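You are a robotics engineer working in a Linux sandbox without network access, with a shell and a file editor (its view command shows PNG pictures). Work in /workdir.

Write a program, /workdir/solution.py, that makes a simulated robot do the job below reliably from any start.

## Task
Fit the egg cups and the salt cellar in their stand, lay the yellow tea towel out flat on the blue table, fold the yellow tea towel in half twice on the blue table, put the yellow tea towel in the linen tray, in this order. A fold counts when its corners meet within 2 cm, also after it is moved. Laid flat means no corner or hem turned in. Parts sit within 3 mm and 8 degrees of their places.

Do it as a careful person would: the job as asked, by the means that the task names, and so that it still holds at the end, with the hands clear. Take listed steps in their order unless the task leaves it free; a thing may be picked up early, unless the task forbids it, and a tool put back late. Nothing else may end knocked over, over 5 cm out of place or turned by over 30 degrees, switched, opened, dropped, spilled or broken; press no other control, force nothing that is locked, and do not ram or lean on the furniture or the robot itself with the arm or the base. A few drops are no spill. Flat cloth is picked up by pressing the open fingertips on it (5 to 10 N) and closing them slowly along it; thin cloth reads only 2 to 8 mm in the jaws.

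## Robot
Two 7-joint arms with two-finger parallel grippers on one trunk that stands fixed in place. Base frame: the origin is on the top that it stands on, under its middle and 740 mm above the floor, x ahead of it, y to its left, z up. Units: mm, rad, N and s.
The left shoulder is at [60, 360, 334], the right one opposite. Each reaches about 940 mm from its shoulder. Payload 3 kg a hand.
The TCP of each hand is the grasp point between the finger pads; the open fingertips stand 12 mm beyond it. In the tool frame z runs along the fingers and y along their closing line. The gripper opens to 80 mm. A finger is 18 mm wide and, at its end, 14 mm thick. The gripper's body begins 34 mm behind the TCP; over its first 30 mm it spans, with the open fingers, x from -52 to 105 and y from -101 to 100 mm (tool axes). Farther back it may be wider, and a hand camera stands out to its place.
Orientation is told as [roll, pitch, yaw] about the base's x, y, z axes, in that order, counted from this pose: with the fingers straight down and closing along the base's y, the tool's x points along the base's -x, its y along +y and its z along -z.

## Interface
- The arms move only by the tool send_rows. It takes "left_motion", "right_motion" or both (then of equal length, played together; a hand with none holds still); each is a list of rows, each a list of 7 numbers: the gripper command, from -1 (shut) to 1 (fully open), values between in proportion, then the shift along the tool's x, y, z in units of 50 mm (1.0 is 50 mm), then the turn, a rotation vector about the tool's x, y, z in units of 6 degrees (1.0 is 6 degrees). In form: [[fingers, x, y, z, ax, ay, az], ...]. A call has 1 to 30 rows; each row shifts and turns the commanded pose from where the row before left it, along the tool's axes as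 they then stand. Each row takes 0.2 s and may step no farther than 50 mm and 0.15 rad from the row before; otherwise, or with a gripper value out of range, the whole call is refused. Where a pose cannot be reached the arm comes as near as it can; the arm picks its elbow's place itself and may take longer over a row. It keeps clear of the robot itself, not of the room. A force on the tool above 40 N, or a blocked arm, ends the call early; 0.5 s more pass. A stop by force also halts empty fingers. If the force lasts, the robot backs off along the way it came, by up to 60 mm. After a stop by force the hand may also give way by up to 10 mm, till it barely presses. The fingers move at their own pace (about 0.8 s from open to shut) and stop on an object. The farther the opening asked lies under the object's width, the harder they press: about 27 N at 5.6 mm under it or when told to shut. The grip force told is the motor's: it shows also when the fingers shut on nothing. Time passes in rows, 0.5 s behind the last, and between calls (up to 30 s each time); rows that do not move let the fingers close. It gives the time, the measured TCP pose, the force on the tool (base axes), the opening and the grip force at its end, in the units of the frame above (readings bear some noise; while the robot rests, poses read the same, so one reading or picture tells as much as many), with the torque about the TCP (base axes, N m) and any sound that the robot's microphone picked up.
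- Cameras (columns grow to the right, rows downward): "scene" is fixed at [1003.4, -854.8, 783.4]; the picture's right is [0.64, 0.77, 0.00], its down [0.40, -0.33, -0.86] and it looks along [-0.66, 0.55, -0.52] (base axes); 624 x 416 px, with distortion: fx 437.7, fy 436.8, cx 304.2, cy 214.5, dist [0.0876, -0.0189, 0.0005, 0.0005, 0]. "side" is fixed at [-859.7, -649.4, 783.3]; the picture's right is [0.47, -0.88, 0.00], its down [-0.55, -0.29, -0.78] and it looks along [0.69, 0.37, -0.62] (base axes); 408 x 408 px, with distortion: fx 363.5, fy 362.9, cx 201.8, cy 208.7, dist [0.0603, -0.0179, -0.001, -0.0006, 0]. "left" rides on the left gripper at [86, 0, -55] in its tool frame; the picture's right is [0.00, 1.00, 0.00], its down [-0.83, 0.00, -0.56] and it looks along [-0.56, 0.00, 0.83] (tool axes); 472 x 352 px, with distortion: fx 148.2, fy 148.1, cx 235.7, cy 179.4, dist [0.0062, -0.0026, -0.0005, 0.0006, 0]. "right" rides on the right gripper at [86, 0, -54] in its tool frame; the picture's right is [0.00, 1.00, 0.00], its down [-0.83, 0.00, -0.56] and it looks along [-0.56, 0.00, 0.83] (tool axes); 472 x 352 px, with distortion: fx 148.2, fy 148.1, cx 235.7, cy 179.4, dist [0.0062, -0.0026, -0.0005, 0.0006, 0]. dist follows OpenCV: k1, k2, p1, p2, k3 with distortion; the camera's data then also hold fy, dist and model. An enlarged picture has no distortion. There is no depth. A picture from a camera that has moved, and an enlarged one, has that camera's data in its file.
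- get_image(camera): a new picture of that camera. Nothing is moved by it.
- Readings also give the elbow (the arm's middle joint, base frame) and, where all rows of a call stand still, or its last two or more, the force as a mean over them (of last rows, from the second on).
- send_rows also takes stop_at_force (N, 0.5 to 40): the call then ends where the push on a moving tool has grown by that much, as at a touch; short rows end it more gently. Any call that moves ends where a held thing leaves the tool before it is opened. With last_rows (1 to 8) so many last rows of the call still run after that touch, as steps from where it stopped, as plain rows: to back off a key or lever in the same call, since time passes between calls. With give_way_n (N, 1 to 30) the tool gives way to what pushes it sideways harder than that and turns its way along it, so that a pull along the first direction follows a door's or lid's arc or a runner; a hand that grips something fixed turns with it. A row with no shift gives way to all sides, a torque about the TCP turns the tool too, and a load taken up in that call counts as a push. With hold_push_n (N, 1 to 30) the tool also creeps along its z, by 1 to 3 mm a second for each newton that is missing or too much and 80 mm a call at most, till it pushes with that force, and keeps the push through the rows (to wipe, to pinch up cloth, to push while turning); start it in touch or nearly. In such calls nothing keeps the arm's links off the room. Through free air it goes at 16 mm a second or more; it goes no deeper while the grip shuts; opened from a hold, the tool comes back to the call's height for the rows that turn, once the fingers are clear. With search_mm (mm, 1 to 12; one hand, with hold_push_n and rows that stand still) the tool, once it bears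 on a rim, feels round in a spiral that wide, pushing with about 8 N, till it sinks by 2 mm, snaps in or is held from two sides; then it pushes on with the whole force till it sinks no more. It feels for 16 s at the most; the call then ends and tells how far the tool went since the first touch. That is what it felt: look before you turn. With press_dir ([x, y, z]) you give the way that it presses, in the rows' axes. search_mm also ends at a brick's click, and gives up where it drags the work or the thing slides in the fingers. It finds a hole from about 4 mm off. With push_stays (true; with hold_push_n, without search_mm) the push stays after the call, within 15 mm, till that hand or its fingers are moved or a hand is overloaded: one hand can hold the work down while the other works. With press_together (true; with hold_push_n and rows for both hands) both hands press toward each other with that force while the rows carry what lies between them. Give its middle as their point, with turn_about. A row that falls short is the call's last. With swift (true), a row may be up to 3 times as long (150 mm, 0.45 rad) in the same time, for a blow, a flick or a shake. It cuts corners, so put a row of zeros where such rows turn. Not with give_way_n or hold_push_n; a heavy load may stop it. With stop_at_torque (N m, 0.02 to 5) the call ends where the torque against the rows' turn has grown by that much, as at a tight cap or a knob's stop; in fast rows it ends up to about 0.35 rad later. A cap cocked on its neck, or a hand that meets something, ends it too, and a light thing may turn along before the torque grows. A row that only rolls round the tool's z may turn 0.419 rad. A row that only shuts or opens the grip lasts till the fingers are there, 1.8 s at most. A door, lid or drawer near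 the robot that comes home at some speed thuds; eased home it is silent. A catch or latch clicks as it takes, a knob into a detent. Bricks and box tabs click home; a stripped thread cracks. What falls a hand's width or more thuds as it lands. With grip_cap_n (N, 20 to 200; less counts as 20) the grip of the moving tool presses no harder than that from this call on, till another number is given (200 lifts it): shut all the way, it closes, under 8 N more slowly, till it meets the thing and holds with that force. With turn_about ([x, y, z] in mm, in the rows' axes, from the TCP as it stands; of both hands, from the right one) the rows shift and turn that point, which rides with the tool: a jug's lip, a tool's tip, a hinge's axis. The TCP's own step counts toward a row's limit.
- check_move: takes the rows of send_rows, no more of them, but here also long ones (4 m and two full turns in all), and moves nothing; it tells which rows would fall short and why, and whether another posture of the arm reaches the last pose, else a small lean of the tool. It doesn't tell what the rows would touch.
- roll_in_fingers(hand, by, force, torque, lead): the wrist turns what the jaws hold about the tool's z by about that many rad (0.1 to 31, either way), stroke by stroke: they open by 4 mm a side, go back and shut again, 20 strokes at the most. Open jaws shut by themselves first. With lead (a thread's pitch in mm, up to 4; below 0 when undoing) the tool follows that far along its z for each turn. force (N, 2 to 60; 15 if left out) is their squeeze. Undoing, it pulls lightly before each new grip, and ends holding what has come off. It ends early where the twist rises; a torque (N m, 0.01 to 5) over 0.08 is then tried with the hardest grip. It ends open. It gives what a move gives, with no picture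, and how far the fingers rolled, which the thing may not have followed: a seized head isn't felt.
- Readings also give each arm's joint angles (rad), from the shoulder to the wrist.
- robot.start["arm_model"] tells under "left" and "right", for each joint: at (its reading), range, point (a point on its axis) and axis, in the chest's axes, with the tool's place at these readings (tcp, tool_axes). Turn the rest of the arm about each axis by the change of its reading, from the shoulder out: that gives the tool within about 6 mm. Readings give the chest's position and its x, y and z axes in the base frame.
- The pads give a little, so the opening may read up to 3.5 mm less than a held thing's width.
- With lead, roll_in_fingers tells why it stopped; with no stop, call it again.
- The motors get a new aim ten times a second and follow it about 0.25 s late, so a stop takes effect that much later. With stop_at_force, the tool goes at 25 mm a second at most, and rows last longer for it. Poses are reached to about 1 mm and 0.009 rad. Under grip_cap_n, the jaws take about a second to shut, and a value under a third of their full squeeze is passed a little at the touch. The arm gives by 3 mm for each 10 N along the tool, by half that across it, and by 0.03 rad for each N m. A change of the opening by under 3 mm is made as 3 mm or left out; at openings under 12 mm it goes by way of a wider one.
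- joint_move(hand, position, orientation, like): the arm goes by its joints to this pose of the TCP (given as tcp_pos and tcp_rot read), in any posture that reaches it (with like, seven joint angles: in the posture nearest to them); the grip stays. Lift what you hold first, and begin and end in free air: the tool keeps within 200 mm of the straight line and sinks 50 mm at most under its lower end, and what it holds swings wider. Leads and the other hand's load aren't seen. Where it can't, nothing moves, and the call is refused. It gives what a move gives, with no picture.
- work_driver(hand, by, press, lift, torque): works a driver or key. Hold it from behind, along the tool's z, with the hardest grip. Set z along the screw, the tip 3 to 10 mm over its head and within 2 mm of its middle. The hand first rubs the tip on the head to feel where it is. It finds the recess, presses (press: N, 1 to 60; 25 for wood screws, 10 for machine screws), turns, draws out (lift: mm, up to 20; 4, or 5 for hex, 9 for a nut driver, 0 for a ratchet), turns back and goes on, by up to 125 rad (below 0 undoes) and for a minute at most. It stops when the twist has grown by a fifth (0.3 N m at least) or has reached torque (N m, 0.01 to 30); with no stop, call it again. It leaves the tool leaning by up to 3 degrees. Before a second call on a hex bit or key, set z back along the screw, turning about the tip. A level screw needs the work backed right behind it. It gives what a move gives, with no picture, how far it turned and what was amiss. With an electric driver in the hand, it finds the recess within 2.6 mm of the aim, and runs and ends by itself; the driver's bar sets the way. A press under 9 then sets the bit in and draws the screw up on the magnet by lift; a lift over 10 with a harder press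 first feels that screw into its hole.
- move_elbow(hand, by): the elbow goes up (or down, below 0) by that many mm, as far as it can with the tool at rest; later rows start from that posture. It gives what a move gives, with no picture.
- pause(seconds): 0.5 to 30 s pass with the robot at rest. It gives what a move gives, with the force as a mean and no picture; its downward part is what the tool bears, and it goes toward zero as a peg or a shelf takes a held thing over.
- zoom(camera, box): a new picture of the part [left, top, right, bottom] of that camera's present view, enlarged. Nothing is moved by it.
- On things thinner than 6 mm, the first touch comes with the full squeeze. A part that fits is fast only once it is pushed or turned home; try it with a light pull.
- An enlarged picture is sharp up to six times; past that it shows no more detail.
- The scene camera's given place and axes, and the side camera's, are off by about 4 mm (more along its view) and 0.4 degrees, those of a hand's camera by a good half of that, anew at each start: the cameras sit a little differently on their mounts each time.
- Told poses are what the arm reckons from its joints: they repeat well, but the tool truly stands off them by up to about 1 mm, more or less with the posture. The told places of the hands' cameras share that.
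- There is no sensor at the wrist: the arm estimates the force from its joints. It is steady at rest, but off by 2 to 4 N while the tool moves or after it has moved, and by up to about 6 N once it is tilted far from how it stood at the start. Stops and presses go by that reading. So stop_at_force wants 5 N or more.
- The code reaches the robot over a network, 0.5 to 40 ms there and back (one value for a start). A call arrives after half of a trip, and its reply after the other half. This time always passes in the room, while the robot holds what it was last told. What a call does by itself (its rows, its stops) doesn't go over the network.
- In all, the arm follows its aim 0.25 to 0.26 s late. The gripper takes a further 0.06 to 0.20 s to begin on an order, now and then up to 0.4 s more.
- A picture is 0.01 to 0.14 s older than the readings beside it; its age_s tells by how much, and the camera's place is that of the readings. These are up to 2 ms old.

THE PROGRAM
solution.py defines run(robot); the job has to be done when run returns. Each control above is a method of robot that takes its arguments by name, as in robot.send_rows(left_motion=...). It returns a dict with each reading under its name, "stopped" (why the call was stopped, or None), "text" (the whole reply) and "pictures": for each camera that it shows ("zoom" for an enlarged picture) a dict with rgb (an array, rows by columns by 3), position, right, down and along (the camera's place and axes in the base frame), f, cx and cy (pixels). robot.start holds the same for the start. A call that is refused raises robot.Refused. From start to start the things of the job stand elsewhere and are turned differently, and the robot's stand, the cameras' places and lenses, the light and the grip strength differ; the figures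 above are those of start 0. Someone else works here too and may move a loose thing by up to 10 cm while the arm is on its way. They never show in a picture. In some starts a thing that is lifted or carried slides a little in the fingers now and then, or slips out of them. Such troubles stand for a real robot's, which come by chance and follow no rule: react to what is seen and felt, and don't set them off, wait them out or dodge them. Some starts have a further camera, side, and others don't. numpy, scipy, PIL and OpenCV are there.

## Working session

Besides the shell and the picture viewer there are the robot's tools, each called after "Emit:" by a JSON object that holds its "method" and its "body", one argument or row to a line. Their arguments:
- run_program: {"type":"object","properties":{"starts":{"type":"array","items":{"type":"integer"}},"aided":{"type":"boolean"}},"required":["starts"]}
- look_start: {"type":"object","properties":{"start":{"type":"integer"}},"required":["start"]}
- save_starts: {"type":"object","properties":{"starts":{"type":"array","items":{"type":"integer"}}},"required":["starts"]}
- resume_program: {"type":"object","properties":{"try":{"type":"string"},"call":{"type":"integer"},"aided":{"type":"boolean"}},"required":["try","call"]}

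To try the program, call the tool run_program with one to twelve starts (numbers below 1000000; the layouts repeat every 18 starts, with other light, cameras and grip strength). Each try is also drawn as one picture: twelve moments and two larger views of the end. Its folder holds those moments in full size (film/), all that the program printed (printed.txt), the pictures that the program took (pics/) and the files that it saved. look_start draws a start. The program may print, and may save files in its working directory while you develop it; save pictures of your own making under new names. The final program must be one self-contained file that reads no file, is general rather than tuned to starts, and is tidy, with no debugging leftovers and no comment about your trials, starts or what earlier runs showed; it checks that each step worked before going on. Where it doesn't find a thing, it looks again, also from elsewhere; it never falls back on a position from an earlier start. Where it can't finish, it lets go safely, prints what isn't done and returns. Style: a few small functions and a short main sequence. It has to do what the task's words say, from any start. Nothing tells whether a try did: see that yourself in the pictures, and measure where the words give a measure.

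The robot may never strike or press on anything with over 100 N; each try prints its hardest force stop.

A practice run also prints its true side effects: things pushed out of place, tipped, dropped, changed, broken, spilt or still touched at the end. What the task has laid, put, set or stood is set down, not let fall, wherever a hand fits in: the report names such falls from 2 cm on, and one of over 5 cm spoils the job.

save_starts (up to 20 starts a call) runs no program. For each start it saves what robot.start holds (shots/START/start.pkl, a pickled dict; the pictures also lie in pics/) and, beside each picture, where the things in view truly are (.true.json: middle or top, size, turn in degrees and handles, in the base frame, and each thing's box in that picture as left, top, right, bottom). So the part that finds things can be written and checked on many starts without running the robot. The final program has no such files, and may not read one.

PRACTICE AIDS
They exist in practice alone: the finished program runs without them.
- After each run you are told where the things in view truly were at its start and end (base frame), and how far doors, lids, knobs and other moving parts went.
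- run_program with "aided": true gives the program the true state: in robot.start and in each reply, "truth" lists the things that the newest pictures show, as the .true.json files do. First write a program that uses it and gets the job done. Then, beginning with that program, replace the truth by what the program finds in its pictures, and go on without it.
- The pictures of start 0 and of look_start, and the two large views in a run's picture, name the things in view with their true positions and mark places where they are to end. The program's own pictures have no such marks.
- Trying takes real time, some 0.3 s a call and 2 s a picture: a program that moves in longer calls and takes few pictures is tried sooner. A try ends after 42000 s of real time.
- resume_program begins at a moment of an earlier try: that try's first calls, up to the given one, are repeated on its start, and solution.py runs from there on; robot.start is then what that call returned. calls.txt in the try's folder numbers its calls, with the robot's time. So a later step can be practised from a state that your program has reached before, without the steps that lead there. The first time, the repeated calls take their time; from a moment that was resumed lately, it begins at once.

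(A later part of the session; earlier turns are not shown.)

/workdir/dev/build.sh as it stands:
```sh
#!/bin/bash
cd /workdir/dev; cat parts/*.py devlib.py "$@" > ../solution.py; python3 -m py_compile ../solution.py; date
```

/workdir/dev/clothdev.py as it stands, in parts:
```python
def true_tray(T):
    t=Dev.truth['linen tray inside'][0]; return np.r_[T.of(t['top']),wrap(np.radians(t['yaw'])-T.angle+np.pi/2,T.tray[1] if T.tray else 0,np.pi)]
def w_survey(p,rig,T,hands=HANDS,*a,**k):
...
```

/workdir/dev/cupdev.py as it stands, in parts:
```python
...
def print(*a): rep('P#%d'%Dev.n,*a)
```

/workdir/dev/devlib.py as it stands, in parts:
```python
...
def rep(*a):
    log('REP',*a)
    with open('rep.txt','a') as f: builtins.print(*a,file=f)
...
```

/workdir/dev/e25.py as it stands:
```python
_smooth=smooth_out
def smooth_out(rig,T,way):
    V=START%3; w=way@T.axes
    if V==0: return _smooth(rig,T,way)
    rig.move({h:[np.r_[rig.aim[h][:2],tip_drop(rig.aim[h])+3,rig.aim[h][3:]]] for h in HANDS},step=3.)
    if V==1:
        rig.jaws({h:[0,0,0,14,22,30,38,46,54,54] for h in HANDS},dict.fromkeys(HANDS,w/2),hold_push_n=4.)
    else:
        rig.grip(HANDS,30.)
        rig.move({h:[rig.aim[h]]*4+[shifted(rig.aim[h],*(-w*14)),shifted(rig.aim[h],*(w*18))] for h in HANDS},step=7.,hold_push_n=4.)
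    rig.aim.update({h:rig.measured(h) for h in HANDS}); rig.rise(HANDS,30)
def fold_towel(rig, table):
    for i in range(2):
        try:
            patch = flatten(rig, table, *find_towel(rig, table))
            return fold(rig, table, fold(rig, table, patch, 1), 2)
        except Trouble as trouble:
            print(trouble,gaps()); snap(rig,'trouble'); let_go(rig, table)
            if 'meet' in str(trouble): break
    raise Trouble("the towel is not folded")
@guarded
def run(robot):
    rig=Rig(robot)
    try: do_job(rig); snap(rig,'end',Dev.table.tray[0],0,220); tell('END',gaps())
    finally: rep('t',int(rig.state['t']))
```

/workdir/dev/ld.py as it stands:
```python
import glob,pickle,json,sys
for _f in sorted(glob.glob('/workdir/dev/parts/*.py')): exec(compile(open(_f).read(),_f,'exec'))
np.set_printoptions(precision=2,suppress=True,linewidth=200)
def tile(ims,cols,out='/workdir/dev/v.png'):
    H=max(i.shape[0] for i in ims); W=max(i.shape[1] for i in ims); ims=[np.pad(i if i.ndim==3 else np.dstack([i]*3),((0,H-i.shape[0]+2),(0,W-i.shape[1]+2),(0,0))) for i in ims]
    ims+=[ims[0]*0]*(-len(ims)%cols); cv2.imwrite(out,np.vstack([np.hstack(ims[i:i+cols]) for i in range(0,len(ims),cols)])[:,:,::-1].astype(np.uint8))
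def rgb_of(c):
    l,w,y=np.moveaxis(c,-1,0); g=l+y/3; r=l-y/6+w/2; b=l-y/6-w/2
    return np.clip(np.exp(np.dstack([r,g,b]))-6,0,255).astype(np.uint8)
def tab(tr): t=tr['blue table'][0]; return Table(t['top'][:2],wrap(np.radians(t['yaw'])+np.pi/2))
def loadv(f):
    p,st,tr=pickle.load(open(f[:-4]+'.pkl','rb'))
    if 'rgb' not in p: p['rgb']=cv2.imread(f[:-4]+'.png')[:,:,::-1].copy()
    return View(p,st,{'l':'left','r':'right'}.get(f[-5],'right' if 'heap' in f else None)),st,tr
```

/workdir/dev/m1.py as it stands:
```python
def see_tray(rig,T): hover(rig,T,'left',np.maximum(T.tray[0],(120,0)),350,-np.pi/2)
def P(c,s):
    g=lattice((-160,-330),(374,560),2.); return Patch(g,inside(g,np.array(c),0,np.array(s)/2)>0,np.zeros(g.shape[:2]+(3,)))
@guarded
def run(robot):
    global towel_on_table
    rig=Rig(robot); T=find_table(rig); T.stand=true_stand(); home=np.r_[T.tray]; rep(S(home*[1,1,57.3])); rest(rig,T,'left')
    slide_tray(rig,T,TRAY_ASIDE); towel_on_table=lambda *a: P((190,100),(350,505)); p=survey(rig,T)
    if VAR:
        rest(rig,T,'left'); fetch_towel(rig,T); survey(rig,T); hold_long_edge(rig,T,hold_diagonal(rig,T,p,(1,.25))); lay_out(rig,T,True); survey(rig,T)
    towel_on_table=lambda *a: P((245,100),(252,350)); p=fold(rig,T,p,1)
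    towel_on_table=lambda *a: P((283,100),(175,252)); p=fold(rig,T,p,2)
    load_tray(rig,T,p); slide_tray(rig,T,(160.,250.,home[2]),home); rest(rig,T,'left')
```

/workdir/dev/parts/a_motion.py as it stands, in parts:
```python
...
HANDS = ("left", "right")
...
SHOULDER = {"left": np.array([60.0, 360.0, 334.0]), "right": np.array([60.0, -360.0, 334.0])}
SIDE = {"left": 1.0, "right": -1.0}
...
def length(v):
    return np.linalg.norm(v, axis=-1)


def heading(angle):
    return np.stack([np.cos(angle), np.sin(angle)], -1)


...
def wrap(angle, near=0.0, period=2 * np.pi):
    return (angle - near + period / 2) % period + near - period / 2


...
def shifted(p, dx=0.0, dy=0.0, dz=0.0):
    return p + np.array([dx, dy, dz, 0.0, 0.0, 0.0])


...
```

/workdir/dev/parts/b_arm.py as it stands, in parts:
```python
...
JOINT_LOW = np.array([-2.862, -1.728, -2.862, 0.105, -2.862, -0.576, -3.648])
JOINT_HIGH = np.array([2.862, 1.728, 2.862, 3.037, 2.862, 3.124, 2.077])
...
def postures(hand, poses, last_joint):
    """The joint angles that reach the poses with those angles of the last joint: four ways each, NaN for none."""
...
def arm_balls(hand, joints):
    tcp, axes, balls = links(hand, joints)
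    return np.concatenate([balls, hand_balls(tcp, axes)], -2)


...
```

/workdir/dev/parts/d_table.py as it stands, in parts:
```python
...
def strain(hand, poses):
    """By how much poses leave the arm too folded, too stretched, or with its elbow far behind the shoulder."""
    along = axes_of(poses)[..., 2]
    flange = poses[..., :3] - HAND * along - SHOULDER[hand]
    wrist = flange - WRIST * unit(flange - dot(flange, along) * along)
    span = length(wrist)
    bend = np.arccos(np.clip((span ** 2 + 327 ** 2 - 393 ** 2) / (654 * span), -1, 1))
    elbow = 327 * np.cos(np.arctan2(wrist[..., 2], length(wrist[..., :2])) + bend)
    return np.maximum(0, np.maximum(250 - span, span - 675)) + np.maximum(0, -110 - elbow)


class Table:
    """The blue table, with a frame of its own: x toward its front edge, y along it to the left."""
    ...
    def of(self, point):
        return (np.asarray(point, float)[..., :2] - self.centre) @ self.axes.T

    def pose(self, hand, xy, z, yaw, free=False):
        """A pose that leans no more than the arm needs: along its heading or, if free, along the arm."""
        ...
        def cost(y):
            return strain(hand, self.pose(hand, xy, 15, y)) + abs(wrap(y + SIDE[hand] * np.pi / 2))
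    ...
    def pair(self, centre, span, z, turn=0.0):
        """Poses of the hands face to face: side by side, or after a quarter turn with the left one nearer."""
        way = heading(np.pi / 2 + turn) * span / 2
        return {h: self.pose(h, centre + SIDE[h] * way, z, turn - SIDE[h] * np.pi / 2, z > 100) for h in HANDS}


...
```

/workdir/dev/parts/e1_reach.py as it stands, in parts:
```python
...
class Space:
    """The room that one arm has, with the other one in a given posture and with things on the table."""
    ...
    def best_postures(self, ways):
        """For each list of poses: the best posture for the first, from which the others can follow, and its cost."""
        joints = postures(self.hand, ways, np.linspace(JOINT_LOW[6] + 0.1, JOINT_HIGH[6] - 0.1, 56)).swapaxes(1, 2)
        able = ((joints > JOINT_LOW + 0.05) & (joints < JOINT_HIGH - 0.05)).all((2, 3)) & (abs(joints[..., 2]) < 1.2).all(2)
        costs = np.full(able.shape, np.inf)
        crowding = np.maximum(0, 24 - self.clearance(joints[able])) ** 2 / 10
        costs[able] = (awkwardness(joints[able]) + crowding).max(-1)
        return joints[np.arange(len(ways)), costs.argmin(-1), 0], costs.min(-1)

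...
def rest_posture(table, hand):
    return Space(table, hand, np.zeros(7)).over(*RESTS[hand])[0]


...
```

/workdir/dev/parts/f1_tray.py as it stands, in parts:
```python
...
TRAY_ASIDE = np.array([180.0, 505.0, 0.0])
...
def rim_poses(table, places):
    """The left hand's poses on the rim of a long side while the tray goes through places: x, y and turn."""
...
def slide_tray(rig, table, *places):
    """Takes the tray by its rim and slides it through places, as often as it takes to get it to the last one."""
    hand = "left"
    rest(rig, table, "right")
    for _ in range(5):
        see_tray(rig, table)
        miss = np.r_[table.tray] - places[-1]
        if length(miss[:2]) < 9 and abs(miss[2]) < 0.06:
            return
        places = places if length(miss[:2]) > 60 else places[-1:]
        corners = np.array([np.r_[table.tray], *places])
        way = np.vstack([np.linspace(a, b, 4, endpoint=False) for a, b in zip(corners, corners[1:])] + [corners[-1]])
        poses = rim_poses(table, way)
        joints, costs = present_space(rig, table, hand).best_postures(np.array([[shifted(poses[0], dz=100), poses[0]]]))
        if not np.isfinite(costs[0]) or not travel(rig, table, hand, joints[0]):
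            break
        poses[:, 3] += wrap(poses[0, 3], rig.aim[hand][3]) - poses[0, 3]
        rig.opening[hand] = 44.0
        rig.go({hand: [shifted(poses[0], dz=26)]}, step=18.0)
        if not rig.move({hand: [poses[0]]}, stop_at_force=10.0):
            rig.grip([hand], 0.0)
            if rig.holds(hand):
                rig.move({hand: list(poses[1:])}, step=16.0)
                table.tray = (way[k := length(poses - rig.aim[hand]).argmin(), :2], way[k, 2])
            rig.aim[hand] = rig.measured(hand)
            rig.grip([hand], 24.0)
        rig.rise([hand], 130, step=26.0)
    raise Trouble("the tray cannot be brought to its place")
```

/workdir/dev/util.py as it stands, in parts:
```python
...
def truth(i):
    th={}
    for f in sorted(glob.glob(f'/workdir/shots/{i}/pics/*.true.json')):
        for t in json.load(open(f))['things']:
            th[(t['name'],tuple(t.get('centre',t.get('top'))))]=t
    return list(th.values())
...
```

```bash
cd /workdir/dev; cat > t14.py <<'E'
exec(open('ld.py').read()); import util
S=lambda a: str(np.round(np.asarray(a,float)).astype(int).tolist()).replace(' ','')
for s in range(18):
    d={}
    for t in util.truth(s): d.setdefault(t['name'],[]).append(t)
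    T=tab(d); t=d['linen tray inside'][0]; h=np.r_[T.of(t['top']),wrap(np.radians(t['yaw'])-T.angle+np.pi/2,0,np.pi)]; out=[]
    for pl in([h,TRAY_ASIDE],[TRAY_ASIDE,(170,480,np.pi/2),(70,410,np.pi/2),(42,100,np.pi/2)],[(42,100,np.pi/2),(160,250,h[2]),h]):
        c=np.array(pl); way=np.vstack([np.linspace(a,b,4,endpoint=False) for a,b in zip(c,c[1:])]+[c[-1]]); P=rim_poses(T,way)
        sp=Space(T,'left',rest_posture(T,'right')); j,cost=sp.best_postures(np.array([[shifted(P[0],dz=100),P[0]]])); cs=sp.best_postures(P[:,None])[1]
        out.append('%s p%.2f str%d c%.0f/%.0f r%d'%(S(T.of(P[0])),P[0,4:]@heading(P[0,3]),strain('left',P).max(),cost[0],cs.max(),length(P[:,:2]-SHOULDER['left'][:2]).min()))
    print(s,S(h*[1,1,57.3]),*out,sep=' | ')
for T in(Table((210,-100),0),Table((290,134),-np.pi/4),Table((290,205),-np.pi/4)):
  for x,z in((180,15),(120,95),(20,70),(-36,28)):
    p=T.pair(np.array([x,100]),214,z); J={h:Space(T,h,np.zeros(7)).best_postures(p[h][None,None])[0][0] for h in HANDS}; B={h:arm_balls(h,J[h]) for h in HANDS}
    D=length(B['left'][:,None,:3]-B['right'][None,:,:3])-B['left'][:,None,3]-B['right'][None,:,3]; print(x,z,[(p[h][4:]@T.axes.T).round(2) for h in HANDS],int(D.min()),np.unravel_index(D.argmin(),D.shape))
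E
python3 t14.py | sed 's/np.int64//g; s/array//g'
```

```text
0 | [49,371,-6] | [38,258] p0.00 str0 c0/0 r444 | [180,392] p0.15 str2 c1/1 r488 | [155,100] p0.00 str0 c0/0 r444
1 | [82,371,-10] | [62,259] p0.00 str0 c0/0 r457 | [180,392] p0.15 str0 c1/1 r453 | [155,100] p0.00 str0 c1/0 r450
2 | [151,465,1] | [153,352] p0.00 str0 cinf/5 r321 | [180,392] p0.00 str0 cinf/4 r336 | [155,100] p0.00 str0 c1/5 r321
3 | [54,371,-6] | [42,258] p0.00 str0 c1/0 r442 | [180,392] p0.15 str0 c1/1 r453 | [155,100] p0.00 str0 c1/0 r441
4 | [152,309,-12] | [129,198] p0.00 str0 cinf/4 r336 | [180,392] p0.00 str0 cinf/4 r336 | [155,100] p0.00 str0 c1/0 r382
5 | [127,363,-15] | [98,254] p0.00 str0 c0/0 r492 | [180,392] p0.15 str2 c1/1 r488 | [155,100] p0.00 str0 c0/0 r475
6 | [141,440,7] | [155,328] p0.00 str0 cinf/4 r332 | [180,392] p0.00 str0 cinf/4 r336 | [155,100] p0.00 str0 c1/4 r332
7 | [76,397,18] | [111,290] p0.00 str0 c1/0 r523 | [180,392] p0.15 str2 c1/1 r488 | [155,100] p0.00 str0 c0/0 r488
8 | [105,303,-8] | [89,191] p0.00 str0 cinf/4 r329 | [180,392] p0.00 str0 cinf/4 r336 | [155,100] p0.00 str0 c1/1 r359
9 | [160,453,5] | [170,340] p0.00 str0 c0/0 r591 | [180,392] p0.15 str0 c1/1 r453 | [155,100] p0.00 str0 c1/0 r453
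10 | [124,390,-2] | [120,277] p0.00 str0 c0/0 r512 | [180,392] p0.15 str0 c1/1 r453 | [155,100] p0.00 str0 c1/0 r453
11 | [132,400,6] | [144,288] p0.00 str0 cinf/4 r334 | [180,392] p0.00 str0 cinf/4 r336 | [155,100] p0.00 str0 c1/3 r340
12 | [110,305,9] | [127,193] p0.00 str0 c1/0 r469 | [180,392] p0.15 str0 c1/1 r453 | [155,100] p0.00 str0 c1/0 r453
13 | [156,341,-23] | [112,237] p0.00 str0 cinf/4 r330 | [180,392] p0.00 str0 cinf/4 r336 | [155,100] p0.00 str0 c1/3 r343
14 | [71,366,0] | [71,253] p0.00 str0 c0/0 r459 | [180,392] p0.15 str0 c1/1 r453 | [155,100] p0.00 str0 c1/0 r453
15 | [62,425,17] | [95,317] p0.00 str0 c0/0 r525 | [180,392] p0.15 str2 c1/1 r488 | [155,100] p0.00 str0 c0/0 r488
16 | [98,364,-3] | [92,251] p0.00 str0 cinf/5 r316 | [180,392] p0.00 str0 cinf/4 r336 | [155,100] p0.00 str0 c1/5 r319
17 | [162,380,25] | [210,278] p0.00 str0 cinf/4 r336 | [180,392] p0.00 str0 cinf/4 r336 | [155,100] p0.00 str0 c1/0 r403
180 15 [([0., 0.]), ([0., 0.])] 89 ((11), (11))
120 95 [([0., 0.]), ([0., 0.])] 97 ((20), (20))
20 70 [([-0.  ,  0.16]), ([-0.  , -0.16])] 40 ((13), (13))
-36 28 [([-0.  ,  0.24]), ([-0.  , -0.24])] 2 ((13), (13))
180 15 [([0., 0.]), ([0., 0.])] 26 ((11), (14))
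120 95 [([0., 0.]), ([0., 0.])] 17 ((11), (14))
20 70 [([0., 0.]), ([0., 0.])] 10 ((11), (14))
-36 28 [([0., 0.]), ([0., 0.])] 5 ((11), (14))
180 15 [([0., 0.]), ([0., 0.])] 10 ((11), (14))
120 95 [([0., 0.]), ([0., 0.])] 10 ((11), (14))
20 70 [([0., 0.]), ([0., 0.])] 1 ((11), (14))
-36 28 [([0., 0.]), ([0., 0.])] 0 ((11), (14))
```

```bash
cd /workdir/dev; cat > sub.py <<'E'
def sub(f,*pairs):
    s=open(f).read()
    for a,b in pairs:
        assert a in s,(f,a)
        s=s.replace(a,b)
    open(f,'w').write(s)
E
python3 - <<'E'
from sub import sub
sub('parts/d_table.py',("250 - span, span - 675","236 - span, span - 675"),
('''        return {h: self.pose(h, centre + SIDE[h] * way, z, turn - SIDE[h] * np.pi / 2, z > 100) for h in HANDS}
''','''        poses = {h: self.pose(h, centre + SIDE[h] * way, z, turn - SIDE[h] * np.pi / 2, z > 100) for h in HANDS}
        return {h: p if span > 260 or p[4:].any() else np.r_[p[:4], 0.08 * heading(p[3])] for h, p in poses.items()}
'''))
sub('parts/e1_reach.py',("        joints = postures(self.hand, ways, np.linspace(JOINT_LOW[6] + 0.1, JOINT_HIGH[6] - 0.1, 56)).swapaxes(1, 2)\n",
"        last_joint = np.linspace(JOINT_LOW[6] + 0.1, JOINT_HIGH[6] - 0.1, max(56, 1500 // len(ways)))\n        joints = postures(self.hand, ways, last_joint).swapaxes(1, 2)\n"))
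sub('parts/f1_tray.py',("best_postures(np.array([[shifted(poses[0], dz=100), poses[0]]]))","best_postures(shifted(poses[0], dz=100)[None, None])"))
E
./build.sh cupdev.py clothdev.py m1.py; for s in 18 19 20 ; do timeout 300 python3 mock.py $s 30 | cut -c1-200 | grep -v '^sv\|^pinch\|^FOLD' | uniq -w 12; done
```

```text
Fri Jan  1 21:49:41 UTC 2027
[47,364,-6]
tray #11 [44,366,-6]
span 585
span 500
tray #131 [44,366,174]
LOADED #145 0.25 top 72 [252,123,78,172] [252,78,123,172,178,149]
tray #156 [44,366,-6]
CLOSE 112 lay_hanging -18 232
t 208.9
[79,368,-10]
tray #11 [82,370,-10]
span 585
span 500
tray #136 [82,370,170]
LOADED #149 0.22 top 81 [255,119,125,201] [255,125,119,201,209,148]
tray #161 [82,370,-10]
CLOSE 28 fetch_towel 68 -28
CLOSE 29 fetch_towel -2 -26
CLOSE 30 fetch_towel 12 -25
CLOSE 31 fetch_towel -1 -23
CLOSE 32 fetch_towel -27 -25
CLOSE 33  3 -29
CLOSE 33  105 -35
CLOSE 33  183 -2
CLOSE 140 pinch_fold 7 225
CLOSE 141 pinch_fold 7 225
CLOSE 142 pinch_fold 7 216
CLOSE 143 pinch_fold 7 207
CLOSE 144 pinch_fold 7 202
t 209.5
[152,464,0]
tray #11 [152,471,1]
span 585
span 500
tray #137 [152,471,1]
LOADED #150 0.25 top 76 [232,112,210,273] [232,210,112,273,286,138]
tray #160 [152,471,1]
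CLOSE 112 pinch_middle -22 172
CLOSE 113 pinch_middle -17 167
CLOSE 114 pinch_middle -15 160
CLOSE 115 pinch_middle -16 167
CLOSE 116 lay_hanging 9 166
CLOSE 117 lay_hanging -1 222
t 204.8
```

```bash
cd /workdir/dev; ./build.sh cupdev.py clothdev.py e25.py
```

```text
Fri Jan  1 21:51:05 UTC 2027
```

Emit:
{"method": "run_program", "body": {
  "starts": [108,109,110,111,112,113,114,115,116,117],
  "aided": true
}}

```text
start 108: the program ran to its end; ended at 718 s after 464 calls; force stops 6, the hardest at 60 N; side effects: none; picture: runs/029_start108/film.png
truly, at the start (base frame, mm): egg cup stand middle [225.0, -326.0, 8.0], turned -30.0 degrees; banded egg cup middle [159.0, -10.0, 26.0], turned -59.0 degrees; banded egg cup middle [192.0, -157.0, 26.0], turned -21.0 degrees; banded egg cup middle [43.0, -106.0, 26.0], turned 57.0 degrees; banded egg cup middle [66.0, -198.0, 26.0], turned 20.0 degrees; blue salt cellar middle [386.0, -87.0, 35.0], turned 143.0 degrees; yellow tea towel middle [-385.0, -485.0, 20.0], its own corners [[-231.0, -452.0, 1.0], [-343.0, -502.0, 1.0], [-403.0, -473.0, 42.0], [-399.0, -640.0, 1.0]], 25% lying open; blue table top [290.0, 134.0, 0.0], turned -135.0 degrees; linen tray inside top [587.0, 361.0, 5.0], turned -141.0 degrees
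truly, at the end (base frame, mm): egg cup stand middle [261.0, -319.0, 8.0], turned -30.0 degrees; banded egg cup middle [246.0, -264.0, 34.0], turned 46.0 degrees; banded egg cup middle [316.0, -305.0, 34.0], turned -37.0 degrees; banded egg cup middle [207.0, -332.0, 34.0], turned 150.0 degrees; banded egg cup middle [275.0, -373.0, 34.0], turned -175.0 degrees; blue salt cellar middle [261.0, -319.0, 43.0], turned -95.0 degrees; yellow tea towel middle [518.0, 58.0, 17.0], its own corners [[711.0, 118.0, 1.0], [503.0, -78.0, 1.0], [378.0, -70.0, 1.0], [601.0, 190.0, 13.0]], 28% lying open; blue table top [290.0, 134.0, 0.0], turned -135.0 degrees; linen tray inside top [551.0, 232.0, 5.0], turned -43.0 degrees; linen tray middle [551.0, 232.0, 15.0], turned 137.0 degrees

start 109: the program ran to its end; ended at 414 s after 262 calls; force stops 1, the hardest at 53 N; side effects: none; picture: runs/029_start109/film.png
truly, at the start (base frame, mm): egg cup stand middle [152.0, -247.0, 8.0], turned 134.0 degrees; banded egg cup middle [134.0, -64.0, 26.0], turned 173.0 degrees; banded egg cup middle [257.0, -70.0, 26.0], turned 146.0 degrees; banded egg cup middle [-112.0, -57.0, 26.0], turned 88.0 degrees; banded egg cup middle [199.0, -130.0, 26.0], turned -33.0 degrees; blue salt cellar middle [321.0, -13.0, 35.0], turned 46.0 degrees; yellow tea towel middle [-373.0, -388.0, 23.0], its own corners [[-220.0, -369.0, 1.0], [-332.0, -409.0, 1.0], [-423.0, -331.0, 35.0], [-418.0, -529.0, 1.0]], 22% lying open; blue table top [290.0, 205.0, 0.0], turned -135.0 degrees; linen tray inside top [610.0, 409.0, 5.0], turned -145.0 degrees
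truly, at the end (base frame, mm): egg cup stand middle [182.0, -222.0, 8.0], turned 142.0 degrees; banded egg cup middle [125.0, -228.0, 34.0], turned -37.0 degrees; banded egg cup middle [190.0, -278.0, 34.0], turned -124.0 degrees; banded egg cup middle [176.0, -166.0, 34.0], turned -107.0 degrees; banded egg cup middle [239.0, -215.0, 34.0], turned -93.0 degrees; blue salt cellar middle [182.0, -222.0, 43.0], turned 106.0 degrees; yellow tea towel middle [580.0, 83.0, 5.0], its own corners [[408.0, -195.0, 12.0], [398.0, 151.0, 1.0], [796.0, 287.0, 37.0], [540.0, 266.0, 3.0]], 51% lying open; blue table top [290.0, 205.0, 0.0], turned -135.0 degrees; linen tray inside top [781.0, 439.0, 5.0], turned -135.0 degrees

start 110: the program ran to its end; ended at 172 s after 131 calls; force stops 0; side effects: none; picture: runs/029_start110/film.png
truly, at the start (base frame, mm): egg cup stand middle [474.0, -502.0, 8.0], turned 95.0 degrees; banded egg cup middle [326.0, -532.0, 26.0], turned 41.0 degrees; banded egg cup middle [531.0, -319.0, 26.0], turned 13.0 degrees; banded egg cup middle [199.0, -373.0, 26.0], turned -37.0 degrees; banded egg cup middle [390.0, -382.0, 26.0], turned -21.0 degrees; blue salt cellar middle [168.0, -447.0, 35.0], turned 1.0 degrees; yellow tea towel middle [144.0, -906.0, 22.0], its own corners [[250.0, -788.0, 1.0], [199.0, -888.0, 1.0], [-10.0, -908.0, 1.0], [239.0, -1020.0, 1.0]], 25% lying open; blue table top [210.0, -100.0, 0.0], turned -90.0 degrees; linen tray inside top [361.0, 365.0, 5.0], turned -89.0 degrees; plastic plant pot middle [-85.0, -910.0, 60.0], turned -90.0 degrees; succulent middle [-85.0, -570.0, 53.0], turned 160.0 degrees
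truly, at the end (base frame, mm): egg cup stand middle [474.0, -502.0, 8.0], turned 95.0 degrees; banded egg cup middle [438.0, -546.0, 34.0], turned 41.0 degrees; banded egg cup middle [511.0, -459.0, 34.0], turned -17.0 degrees; banded egg cup middle [518.0, -539.0, 34.0], turned -81.0 degrees; banded egg cup middle [431.0, -465.0, 34.0], turned -21.0 degrees; blue salt cellar middle [168.0, -447.0, 35.0], turned 1.0 degrees; yellow tea towel middle [144.0, -906.0, 22.0], its own corners [[250.0, -788.0, 1.0], [199.0, -888.0, 1.0], [-10.0, -908.0, 1.0], [239.0, -1020.0, 1.0]], 25% lying open; blue table top [210.0, -100.0, 0.0], turned -90.0 degrees; linen tray inside top [361.0, 365.0, 5.0], turned -89.0 degrees; linen tray middle [361.0, 365.0, 15.0], turned 91.0 degrees

start 111: the program ran to its end; ended at 795 s after 462 calls; force stops 4, the hardest at 52 N; side effects: none; picture: runs/029_start111/film.png
truly, at the start (base frame, mm): egg cup stand middle [196.0, -264.0, 8.0], turned -122.0 degrees; banded egg cup middle [80.0, -86.0, 26.0], turned -86.0 degrees; banded egg cup middle [395.0, -122.0, 26.0], turned -156.0 degrees; banded egg cup middle [12.0, -182.0, 26.0], turned -101.0 degrees; banded egg cup middle [59.0, 126.0, 26.0], turned -52.0 degrees; blue salt cellar middle [435.0, -20.0, 35.0], turned 14.0 degrees; yellow tea towel middle [-367.0, -291.0, 21.0], its own corners [[-206.0, -278.0, 1.0], [-303.0, -321.0, 1.0], [-397.0, -253.0, 31.0], [-420.0, -398.0, 1.0]], 22% lying open; blue table top [290.0, 205.0, 0.0], turned -135.0 degrees; linen tray inside top [590.0, 429.0, 5.0], turned -141.0 degrees
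truly, at the end (base frame, mm): egg cup stand middle [231.0, -242.0, 8.0], turned -122.0 degrees; banded egg cup middle [245.0, -297.0, 34.0], turned -13.0 degrees; banded egg cup middle [177.0, -254.0, 34.0], turned -142.0 degrees; banded egg cup middle [219.0, -186.0, 34.0], turned -56.0 degrees; banded egg cup middle [286.0, -230.0, 34.0], turned -66.0 degrees; blue salt cellar middle [231.0, -243.0, 43.0], turned -16.0 degrees; yellow tea towel middle [518.0, 114.0, 5.0], its own corners [[472.0, -35.0, 3.0], [480.0, -21.0, 1.0], [526.0, -28.0, 1.0], [475.0, -33.0, 1.0]], 27% lying open; blue table top [290.0, 205.0, 0.0], turned -135.0 degrees; linen tray inside top [766.0, 425.0, 5.0], turned 48.0 degrees; linen tray middle [766.0, 425.0, 15.0], turned -132.0 degrees

start 112: the program ran to its end; ended at 262 s after 217 calls; force stops 0; side effects: none; picture: runs/029_start112/film.png
truly, at the start (base frame, mm): egg cup stand middle [448.0, -540.0, 8.0], turned 171.0 degrees; banded egg cup middle [360.0, -305.0, 26.0], turned 86.0 degrees; banded egg cup middle [415.0, -403.0, 26.0], turned -15.0 degrees; banded egg cup middle [208.0, -534.0, 26.0], turned -10.0 degrees; banded egg cup middle [297.0, -440.0, 26.0], turned 79.0 degrees; blue salt cellar middle [549.0, -406.0, 35.0], turned -147.0 degrees; yellow tea towel middle [132.0, -913.0, 24.0], its own corners [[234.0, -806.0, 1.0], [176.0, -894.0, 1.0], [94.0, -921.0, 41.0], [207.0, -1033.0, 1.0]], 21% lying open; blue table top [210.0, -100.0, 0.0], turned -90.0 degrees; linen tray inside top [362.0, 209.0, 5.0], turned -102.0 degrees; linen tray middle [362.0, 209.0, 15.0], turned 78.0 degrees
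truly, at the end (base frame, mm): egg cup stand middle [448.0, -540.0, 8.0], turned 171.0 degrees; banded egg cup middle [482.0, -586.0, 34.0], turned -124.0 degrees; banded egg cup middle [416.0, -495.0, 34.0], turned -15.0 degrees; banded egg cup middle [495.0, -506.0, 34.0], turned -70.0 degrees; banded egg cup middle [403.0, -574.0, 34.0], turned -54.0 degrees; blue salt cellar middle [442.0, -571.0, 30.0], turned 164.0 degrees; yellow tea towel middle [132.0, -913.0, 24.0], its own corners [[234.0, -806.0, 1.0], [176.0, -894.0, 1.0], [94.0, -921.0, 41.0], [207.0, -1033.0, 1.0]], 21% lying open; blue table top [210.0, -100.0, 0.0], turned -90.0 degrees; linen tray inside top [362.0, 209.0, 5.0], turned -102.0 degrees; linen tray middle [362.0, 209.0, 15.0], turned 78.0 degrees

start 113: the program ran to its end; ended at 910 s after 518 calls; force stops 1, the hardest at 52 N; side effects: none; picture: runs/029_start113/film.png
truly, at the start (base frame, mm): egg cup stand middle [236.0, -296.0, 8.0], turned -54.0 degrees; banded egg cup middle [-79.0, -190.0, 26.0], turned 78.0 degrees; banded egg cup middle [120.0, -208.0, 26.0], turned -65.0 degrees; banded egg cup middle [291.0, -156.0, 26.0], turned 69.0 degrees; banded egg cup middle [9.0, -153.0, 26.0], turned 153.0 degrees; blue salt cellar middle [151.0, 100.0, 35.0], turned -172.0 degrees; yellow tea towel middle [-337.0, -369.0, 19.0], its own corners [[-174.0, -391.0, 1.0], [-298.0, -404.0, 1.0], [-361.0, -320.0, 13.0], [-448.0, -516.0, 1.0]], 27% lying open; blue table top [290.0, 134.0, 0.0], turned -135.0 degrees; linen tray inside top [637.0, 301.0, 5.0], turned -150.0 degrees
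truly, at the end (base frame, mm): egg cup stand middle [258.0, -289.0, 8.0], turned -55.0 degrees; banded egg cup middle [315.0, -298.0, 34.0], turned 3.0 degrees; banded egg cup middle [249.0, -344.0, 34.0], turned -95.0 degrees; banded egg cup middle [203.0, -279.0, 34.0], turned 143.0 degrees; banded egg cup middle [268.0, -232.0, 34.0], turned -117.0 degrees; blue salt cellar middle [259.0, -289.0, 43.0], turned -171.0 degrees; yellow tea towel middle [583.0, 59.0, 5.0], its own corners [[722.0, -19.0, -54.0], [695.0, -29.0, -23.0], [512.0, -96.0, 6.0], [532.0, -90.0, 1.0]], 35% lying open; blue table top [290.0, 134.0, 0.0], turned -135.0 degrees; linen tray inside top [782.0, 354.0, 5.0], turned -135.0 degrees; linen tray middle [782.0, 354.0, 15.0], turned 45.0 degrees

start 114: the program ran to its end; ended at 586 s after 382 calls; force stops 2, the hardest at 45 N; side effects: none; picture: runs/029_start114/film.png
truly, at the start (base frame, mm): egg cup stand middle [473.0, -443.0, 8.0], turned -95.0 degrees; banded egg cup middle [390.0, -297.0, 26.0], turned 51.0 degrees; banded egg cup middle [322.0, -505.0, 26.0], turned -175.0 degrees; banded egg cup middle [446.0, -578.0, 26.0], turned 89.0 degrees; banded egg cup middle [167.0, -597.0, 26.0], turned -41.0 degrees; blue salt cellar middle [492.0, -142.0, 35.0], turned -86.0 degrees; yellow tea towel middle [169.0, -1029.0, 22.0], its own corners [[261.0, -906.0, 1.0], [230.0, -1006.0, 1.0], [123.0, -1018.0, 36.0], [277.0, -1143.0, 8.0]], 22% lying open; blue table top [210.0, -100.0, 0.0], turned -90.0 degrees; linen tray inside top [351.0, 340.0, 5.0], turned -83.0 degrees
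truly, at the end (base frame, mm): egg cup stand middle [474.0, -444.0, 8.0], turned -95.0 degrees; banded egg cup middle [518.0, -408.0, 34.0], turned 52.0 degrees; banded egg cup middle [431.0, -481.0, 34.0], turned 18.0 degrees; banded egg cup middle [438.0, -400.0, 34.0], turned 103.0 degrees; banded egg cup middle [511.0, -487.0, 34.0], turned -153.0 degrees; blue salt cellar middle [474.0, -444.0, 43.0], turned -86.0 degrees; yellow tea towel middle [337.0, 5.0, 6.0], its own corners [[217.0, -281.0, 15.0], [512.0, -114.0, 1.0], [219.0, 264.0, 33.0], [517.0, 121.0, 1.0]], 56% lying open; blue table top [210.0, -100.0, 0.0], turned -90.0 degrees; linen tray inside top [392.0, 405.0, 5.0], turned -90.0 degrees; linen tray middle [392.0, 405.0, 15.0], turned 90.0 degrees

start 115: the program ran to its end; ended at 579 s after 349 calls; force stops 2, the hardest at 49 N; side effects: none; picture: runs/029_start115/film.png
truly, at the start (base frame, mm): egg cup stand middle [238.0, -251.0, 8.0], turned -89.0 degrees; banded egg cup middle [-16.0, -155.0, 26.0], turned 48.0 degrees; banded egg cup middle [132.0, -134.0, 26.0], turned 50.0 degrees; banded egg cup middle [337.0, -92.0, 26.0], turned -60.0 degrees; banded egg cup middle [78.0, -209.0, 26.0], turned -65.0 degrees; blue salt cellar middle [414.0, -118.0, 35.0], turned 86.0 degrees; yellow tea towel middle [-417.0, -422.0, 23.0], its own corners [[-261.0, -449.0, 1.0], [-377.0, -443.0, 1.0], [-454.0, -329.0, 24.0], [-500.0, -543.0, 1.0]], 25% lying open; linen tray inside top [625.0, 361.0, 5.0], turned -117.0 degrees
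truly, at the end (base frame, mm): egg cup stand middle [241.0, -248.0, 8.0], turned -89.0 degrees; banded egg cup middle [279.0, -207.0, 34.0], turned 3.0 degrees; banded egg cup middle [202.0, -289.0, 34.0], turned 171.0 degrees; banded egg cup middle [281.0, -288.0, 34.0], turned -150.0 degrees; banded egg cup middle [199.0, -208.0, 34.0], turned -50.0 degrees; blue salt cellar middle [241.0, -248.0, 43.0], turned 116.0 degrees; yellow tea towel middle [578.0, 55.0, 6.0], its own corners [[681.0, -40.0, -37.0], [715.0, -13.0, -54.0], [494.0, -93.0, 7.0], [524.0, -97.0, 1.0]], 35% lying open; blue table top [290.0, 134.0, 0.0], turned -135.0 degrees

start 116: the program ran to its end; ended at 342 s after 243 calls; force stops 1, the hardest at 40 N; side effects: none; picture: runs/029_start116/film.png
truly, at the start (base frame, mm): egg cup stand middle [482.0, -436.0, 8.0], turned 75.0 degrees; banded egg cup middle [526.0, -179.0, 26.0], turned 100.0 degrees; banded egg cup middle [346.0, -361.0, 26.0], turned -164.0 degrees; banded egg cup middle [333.0, -668.0, 26.0], turned 168.0 degrees; banded egg cup middle [363.0, -568.0, 26.0], turned 129.0 degrees; blue salt cellar middle [338.0, -466.0, 35.0], turned -83.0 degrees; yellow tea towel middle [156.0, -1018.0, 21.0], its own corners [[251.0, -902.0, 1.0], [241.0, -955.0, 18.0], [71.0, -1005.0, 70.0], [206.0, -1077.0, 4.0]], 23% lying open; blue table top [210.0, -100.0, 0.0], turned -90.0 degrees; linen tray inside top [315.0, 203.0, 5.0], turned -98.0 degrees
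truly, at the end (base frame, mm): egg cup stand middle [483.0, -437.0, 8.0], turned 75.0 degrees; banded egg cup middle [512.0, -485.0, 34.0], turned 70.0 degrees; banded egg cup middle [433.0, -465.0, 34.0], turned 60.0 degrees; banded egg cup middle [532.0, -410.0, 34.0], turned 168.0 degrees; banded egg cup middle [455.0, -387.0, 34.0], turned -157.0 degrees; blue salt cellar middle [483.0, -437.0, 43.0], turned 157.0 degrees; yellow tea towel middle [451.0, -4.0, 6.0], its own corners [[564.0, -273.0, 2.0], [293.0, -131.0, 1.0], [588.0, 260.0, 29.0], [281.0, 134.0, 1.0]], 52% lying open; blue table top [210.0, -100.0, 0.0], turned -90.0 degrees; linen tray inside top [389.0, 405.0, 5.0], turned -90.0 degrees; linen tray middle [389.0, 405.0, 15.0], turned 90.0 degrees

start 117: the program ran to its end; ended at 460 s after 290 calls; force stops 0; side effects: none; picture: runs/029_start117/film.png
truly, at the start (base frame, mm): egg cup stand middle [226.0, -262.0, 8.0], turned 65.0 degrees; banded egg cup middle [-103.0, -71.0, 26.0], turned -86.0 degrees; banded egg cup middle [-5.0, -174.0, 26.0], turned -15.0 degrees; banded egg cup middle [138.0, -152.0, 26.0], turned 92.0 degrees; banded egg cup middle [101.0, 13.0, 26.0], turned 77.0 degrees; blue salt cellar middle [296.0, -56.0, 35.0], turned -157.0 degrees; yellow tea towel middle [-413.0, -345.0, 20.0], its own corners [[-268.0, -322.0, 1.0], [-377.0, -367.0, 2.0], [-463.0, -297.0, 53.0], [-428.0, -497.0, 1.0]], 23% lying open; blue table top [290.0, 205.0, 0.0], turned -135.0 degrees; linen tray inside top [723.0, 412.0, 5.0], turned -130.0 degrees
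truly, at the end (base frame, mm): egg cup stand middle [235.0, -258.0, 8.0], turned 65.0 degrees; banded egg cup middle [288.0, -238.0, 34.0], turned -11.0 degrees; banded egg cup middle [256.0, -310.0, 34.0], turned -59.0 degrees; banded egg cup middle [183.0, -277.0, 34.0], turned 152.0 degrees; banded egg cup middle [215.0, -205.0, 34.0], turned 46.0 degrees; blue salt cellar middle [236.0, -257.0, 43.0], turned -126.0 degrees; yellow tea towel middle [631.0, 350.0, 36.0], its own corners [[737.0, 327.0, 3.0], [600.0, 292.0, 9.0], [583.0, 377.0, 6.0], [639.0, 428.0, 28.0]], 13% lying open; blue table top [290.0, 205.0, 0.0], turned -135.0 degrees; linen tray inside top [529.0, 407.0, 5.0], turned 7.0 degrees; linen tray middle [529.0, 407.0, 15.0], turned -173.0 degrees
```

```bash
cd /workdir/runs; cat > /workdir/dev/rp.sh <<'E'
#!/bin/bash
# rp.sh run exclude-regex : compact reports
for s in $(ls -d /workdir/runs/$1_start* | sort -V); do echo "== ${s##*start}: $(grep -vE "${2:-^ZZZ}" $s/rep.txt | sed -E "s/Looking again, because //; s/Beginning again with the towel, because //; s/pinch pinch_/p_/; s/pinch fetch_towel/p_fetch/; s/'g', //g; s/ True stand/ /" | cut -c1-${3:-150} | tr '\n' ';')"; done
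E
chmod +x /workdir/dev/rp.sh; /workdir/dev/rp.sh 029 '^seat.*off [012] z(34|43)|^survey.*(seated 0|seated 5)|^set_down'
```

```text
== 108: !40 N  #10 ease_stand;P#83 the arm cannot bring an egg cup to its place;tray #259 [184,507,0];p_fetch r3.2;sv #288 0.25 top 81 [346,122,442,104] A0.24 [364,133] mis16 err [21,64,40,13];p_tip l2.5;p_tip r3.2;span 570;!40 N  #322 pinch_tip;p_tip l0.0;!41 N  #332 pinch_tip;p_tip l0.0;!52 N  #342 pinch_tip;p_tip l0.0;p_tip l4.0;p_tip r0.4;p_tip r3.2;span 500;!60 N  #383 lay_out;P#383 stopped in row 7 (left hand): the force on the tool passed its limit at 60 N (the readings are from after the stop); the commanded pose is now t;sv #389 0.27 top 32 [353,186,245,87] A0.23 [366,111] mis26 err [98,85,46,46];p_tip l3.2;p_tip r1.8;span 585;!40 N  #424 pinch_tip;p_tip l0.0;p_tip l0.7;p_tip l1.8;span 346;P#451 the hands do not hold the long edge of the towel [348,371,280,353,518,431];t 717;EXC #455 Trouble('the towel is not folded') ['do_job', 'fold_towel'];
== 109: tray #178 [180,508,0];p_fetch r3.4;sv #210 0.34 top 53 [349,116,428,193] A0.31 [346,174] mis21 err [68,53,1,5];p_tip l3.0;p_tip r2.7;span 585;!53 N  #243 pinch_tip;P#243 stopped in row 3 (left hand): the force on the tool passed its limit at 53 N (the readings are from after the stop); the commanded pose is now t;sv #250 0.51 top 37 [480,346,422,259] A0.54 [199,481] mis109 err [30,54,9,3];P#254 a hand cannot get to its place [480,422,346,259,619,183];t 414;EXC #256 Trouble('the towel is not folded') ['do_job', 'fold_towel'];
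== 110: P#109 no arm can get at the salt cellar;survey #111 t128  [2,-2] seated 4 loose s1;P#111 no arm can get at the salt cellar;survey #115 t136  [2,-1] seated 4 loose s1;P#115 no arm can get at the salt cellar;survey #119 t145  [2,-1] seated 4 loose s1;P#119 no arm can get at the salt cellar;survey #121 t150  [3,0] seated 4 loose s3;P#121 no arm can get at the salt cellar;survey #123 t153  [3,0] seated 4 loose s3;P#123 no arm can get at the salt cellar;survey #127 t161  [3,0] seated 4 loose s2;P#127 no arm can get at the salt cellar;survey #131 t171  [3,0] seated 4 loose s3;t 171;EXC #131 Trouble('not all the parts sit in their stand') ['do_job', 'fill_stand'];
== 111: P#88 the fingers met something on their way to an egg cup;survey #95 t130  [-1,0] seated 3 loose c3 s2;tray #168 [182,508,0];p_fetch r3.2;sv #201 0.33 top 41 [425,147,338,124] A0.29 [431,136] mis31 err [105,88,50,23];p_tip l2.0;p_tip r3.8;span 494;sv #232 0.43 top 41 [332,197,401,309] A0.44 [147,475] mis74 err [76,3,48,16];p_tip l0.0;p_tip l2.8;P#255 the towel is not to be seen [314,122,162,280,93,319];sv #262 0.16 top 74 [124,169,136,50] A0.16 [206,117] mis30 err [71,66,33,44];!52 N  #267 pinch_tip;p_tip l1.8;p_tip r4.2;span 514;sv #292 0.44 top 41 [405,263,369,270] A0.47 [92,499] mis50 err [95,3,4,7];p_tip l2.4;p_tip r2.4;span 570;!49 N  #327 pinch_tip;!40 N  #328 pinch_tip;p_tip l50.4;!46 N  #337 pinch_tip;p_tip l1.6;p_tip r0.0;p_tip r2.8;span 482;sv #375 0.94 top 17 [488,344,516,314] A0.98 [343,483] mis21 err [9,5,4,34];p_corners l0.0 r2.8;sv #387 0.95 top 17 [491,343,509,331] A0.99 [338,491] mis16 err [10,5,5,4];p_corners l0.4 r2.8;sv #400 0.95 top 18 [504,348,497,328] A0.99 [339,494] mis10 err [6,8,4,7];p_corners l3.0 r3.0;span 487;sv #419 0.96 top 22 [494,329,486,343] A1.04 [354,504] mis11 err [29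,34,4,6];p_middle l2.8 r2.8;sv #437 0.51 top 10 [6,353,6,352] A0.53 [258,349] mis5 err [259,4,3,258];FOLD [6,6,353,352,359,346];p_middle l4.0 r3.8;sv #457 0.27 top 26 [4,16,47,51] A0.28 [181,241] mis10 err [296,209,0,163];P#457 the corners of the folded towel do not meet [4,47,16,51,54,13];t 795;EXC #459 Trouble('the towel is not folded') ['do_job', 'fold_towel'];
== 112: P#86 the part is not in the fingers;survey #88 t104  [-1,-1] seated 3 loose c1 s2;survey #130 t148  [0,0] seated 4 loose s20;P#152 a hand cannot get to its place;survey #156 t178  [-1,0] seated 4 loose s18;P#178 a hand cannot get to its place;survey #180 t207  [-1,-2] seated 4 loose s3;P#187 the part is not in the fingers;survey #189 t221  [-1,-1] seated 4 loose s5;P#196 the part is not in the fingers;survey #200 t239  [0,-2] seated 4 loose s14;P#207 the part is not in the fingers;survey #211 t261  [0,-3] seated 4 loose s15;t 261;EXC #211 Trouble('not all the parts sit in their stand') ['do_job', 'fill_stand'];
== 113: tray #166 [185,507,0];p_fetch r8.0;sv #198 0.24 top 80 [242,144,306,130] A0.23 [310,97] mis27 err [62,5,47,89];p_tip l2.4;p_tip r3.0;span 585;p_tip l0.0;p_tip l2.8;span 478;sv #258 0.96 top 18 [497,341,505,324] A1.00 [339,504] mis19 err [9,14,10,3];p_corners l2.8 r2.8;span 500;sv #278 0.99 top 11 [517,339,490,350] A1.00 [340,516] mis14 err [6,13,23,4];p_corners l3.2 r2.8;span 500;sv #298 0.98 top 11 [502,328,504,350] A1.02 [345,506] mis18 err [10,8,14,2];p_corners l2.8 r3.2;span 500;sv #319 0.98 top 11 [512,339,495,346] A0.97 [333,511] mis12 err [9,10,26,3];p_corners l3.2 r3.0;span 492;sv #341 0.99 top 17 [501,322,503,350] A1.02 [340,501] mis9 err [10,4,13,5];p_corners l2.4 r2.6;span 500;sv #361 0.9 top 18 [511,306,499,320] A0.97 [330,514] mis13 err [10,18,24,3];P#361 the towel does not lie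 flat [511,499,306,320,609,579];sv #366 0.9 top 18 [511,306,499,320] A0.97 [333,512] mis12 err [11,18,24,4];p_corners l4.2 r11.8;span 500;sv #387 0.88 top 24 [516,300,485,282] A0.88 [301,509] mis5 err [10,14,21,3];p_corners l2.0 r2.6;span 491;sv #409 1.0 top 15 [503,333,505,352] A1.02 [342,504] mis11 err [10,4,11,4];p_corners l2.8 r3.2;span 500;sv #432 0.91 top 18 [510,306,496,321] A0.97 [329,514] mis14 err [8,18,23,2];p_corners l3.2 r3.2;span 494;sv #455 0.98 top 14 [501,334,505,354] A1.02 [342,502] mis9 err [5,4,11,5];!52 N  #461 pinch_middle;p_middle l19.8 r20.0;sv #467 0.91 top 19 [463,341,457,354] A0.95 [347,460] mis8 err [7,3,11,3];p_middle l2.6 r3.2;sv #488 0.51 top 18 [34,354,11,354] A0.53 [259,345] mis5 err [237,4,1,251];FOLD [34,11,354,354,344,363];p_middle l3.4 r12.0;sv #510 0.35 top 33 [210,42,197,21] A0.34 [201,252] mis44 err [263,92,2,159];P#510 the corners of the folded towel do not meet [210,197,42,21,232,176];t 910;EXC #512 Trouble('the towel is not folded') ['do_job', 'fold_towel'];
== 114: tray #171 [179,508,0];p_fetch r3.5;sv #197 0.4 top 69 [407,92,438,103] A0.35 [408,149] mis26 err [26,21,107,15];p_tip l3.5;p_tip r3.5;span 537;sv #227 0.37 top 53 [386,221,353,268] A0.37 [59,500] mis20 err [56,29,63,10];p_tip l0.0;p_tip l2.7;p_tip r0.0;p_tip r3.0;span 585;!40 N  #280 pinch_tip;P#280 stopped in row 3 (left hand): the force on the tool passed its limit at 40 N (the readings are from after the stop); the commanded pose is now t;sv #287 0.58 top 36 [467,338,502,307] A0.63 [335,400] mis97 err [5,22,7,5];p_corners l2.4 r2.4;span 499;sv #306 0.57 top 31 [497,339,506,346] A0.61 [349,394] mis73 err [3,7,4,4];p_corners l2.4 r2.7;span 499;sv #327 0.58 top 26 [508,343,494,318] A0.61 [331,419] mis81 err [23,10,5,13];p_corners l2.7 r2.7;span 499;sv #345 0.57 top 33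 [484,298,475,317] A0.61 [312,410] mis65 err [5,29,27,4];!45 N  #350 pinch_corners;p_corners l36.5 r37.0;sv #356 0.58 top 33 [484,300,476,316] A0.62 [311,412] mis66 err [5,32,27,4];p_corners l2.7 r2.4;span 499;sv #377 0.56 top 33 [502,339,479,332] A0.60 [339,393] mis79 err [20,10,10,15];P#377 the towel does not lie flat [502,479,339,332,545,235];t 586;EXC #379 Trouble('the towel is not folded') ['do_job', 'fold_towel'];
== 115: tray #154 [182,506,0];p_fetch r4.3;sv #182 0.4 top 74 [326,83,379,139] A0.39 [390,153] mis29 err [94,30,126,7];p_tip l3.0;p_tip r2.3;span 585;!44 N  #215 pinch_tip;p_tip l0.0;p_tip l13.2;p_tip r0.0;p_tip r2.6;span 490;sv #265 0.96 top 19 [513,322,484,351] A0.99 [335,497] mis11 err [1,5,2,7];p_corners l0.7 r3.0;sv #277 0.96 top 16 [505,326,495,352] A0.99 [335,499] mis8 err [1,6,4,7];p_corners l2.0 r2.6;span 500;sv #297 0.98 top 12 [508,348,506,336] A1.03 [352,509] mis8 err [24,1,1,5];!49 N  #303 pinch_middle;p_middle l48.8 r48.5;sv #309 0.97 top 11 [501,349,506,339] A1.02 [356,505] mis8 err [24,2,3,5];p_middle l3.0 r2.6;sv #327 0.51 top 9 [3,355,8,349] A0.53 [257,352] mis3 err [255,5,3,258];FOLD [3,8,355,349,349,355];p_middle l5.0 r10.9;sv #347 0.35 top 43 [171,47,243,31] A0.34 [203,248] mis27 err [263,70,3,153];P#347 the corners of the folded towel do not meet [171,243,47,31,199,216];t 579;EXC #349 Trouble('the towel is not folded') ['do_job', 'fold_towel'];
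== 116: tray #148 [176,507,0];p_fetch r5.1;sv #174 0.27 top 75 [312,62,340,60] A0.27 [341,110] mis24 err [50,4,145,34];p_tip l2.2;p_tip r2.9;span 585;!40 N  #208 pinch_tip;P#208 stopped in row 1 (left hand): the force on the tool passed its limit at 40 N (the readings are from after the stop); the commanded pose is now t;sv #215 0.58 top 37 [507,273,477,310] A0.60 [301,432] mis97 err [4,18,8,14];p_corners l3.8 r2.9;span 500;sv #238 0.52 top 33 [496,306,491,333] A0.53 [319,394] mis74 err [4,4,4,5];P#238 the towel does not lie flat [496,491,306,333,534,265];t 341;EXC #240 Trouble('the towel is not folded') ['do_job', 'fold_towel'];
== 117: tray #184 [174,505,0];p_fetch r3.7;sv #216 0.33 top 67 [333,71,380,93] A0.31 [387,109] mis30 err [79,64,85,72];p_tip l3.6;p_tip r4.1;span 492;sv #246 0.47 top 58 [493,113,509,109] A0.50 [153,508] mis6 err [17,47,54,17];p_tip l2.6;P#259 the towel is not to be seen [102,87,92,98,8,145];sv #266 0.14 top 84 [121,61,87,147] A0.09 [181,86] mis24 err [90,87,1,71];p_tip l7.5;P#279 the towel is not to be seen [127,125,127,102,182,142];t 459;EXC #283 Trouble('the towel is not folded') ['do_job', 'fold_towel'];
```

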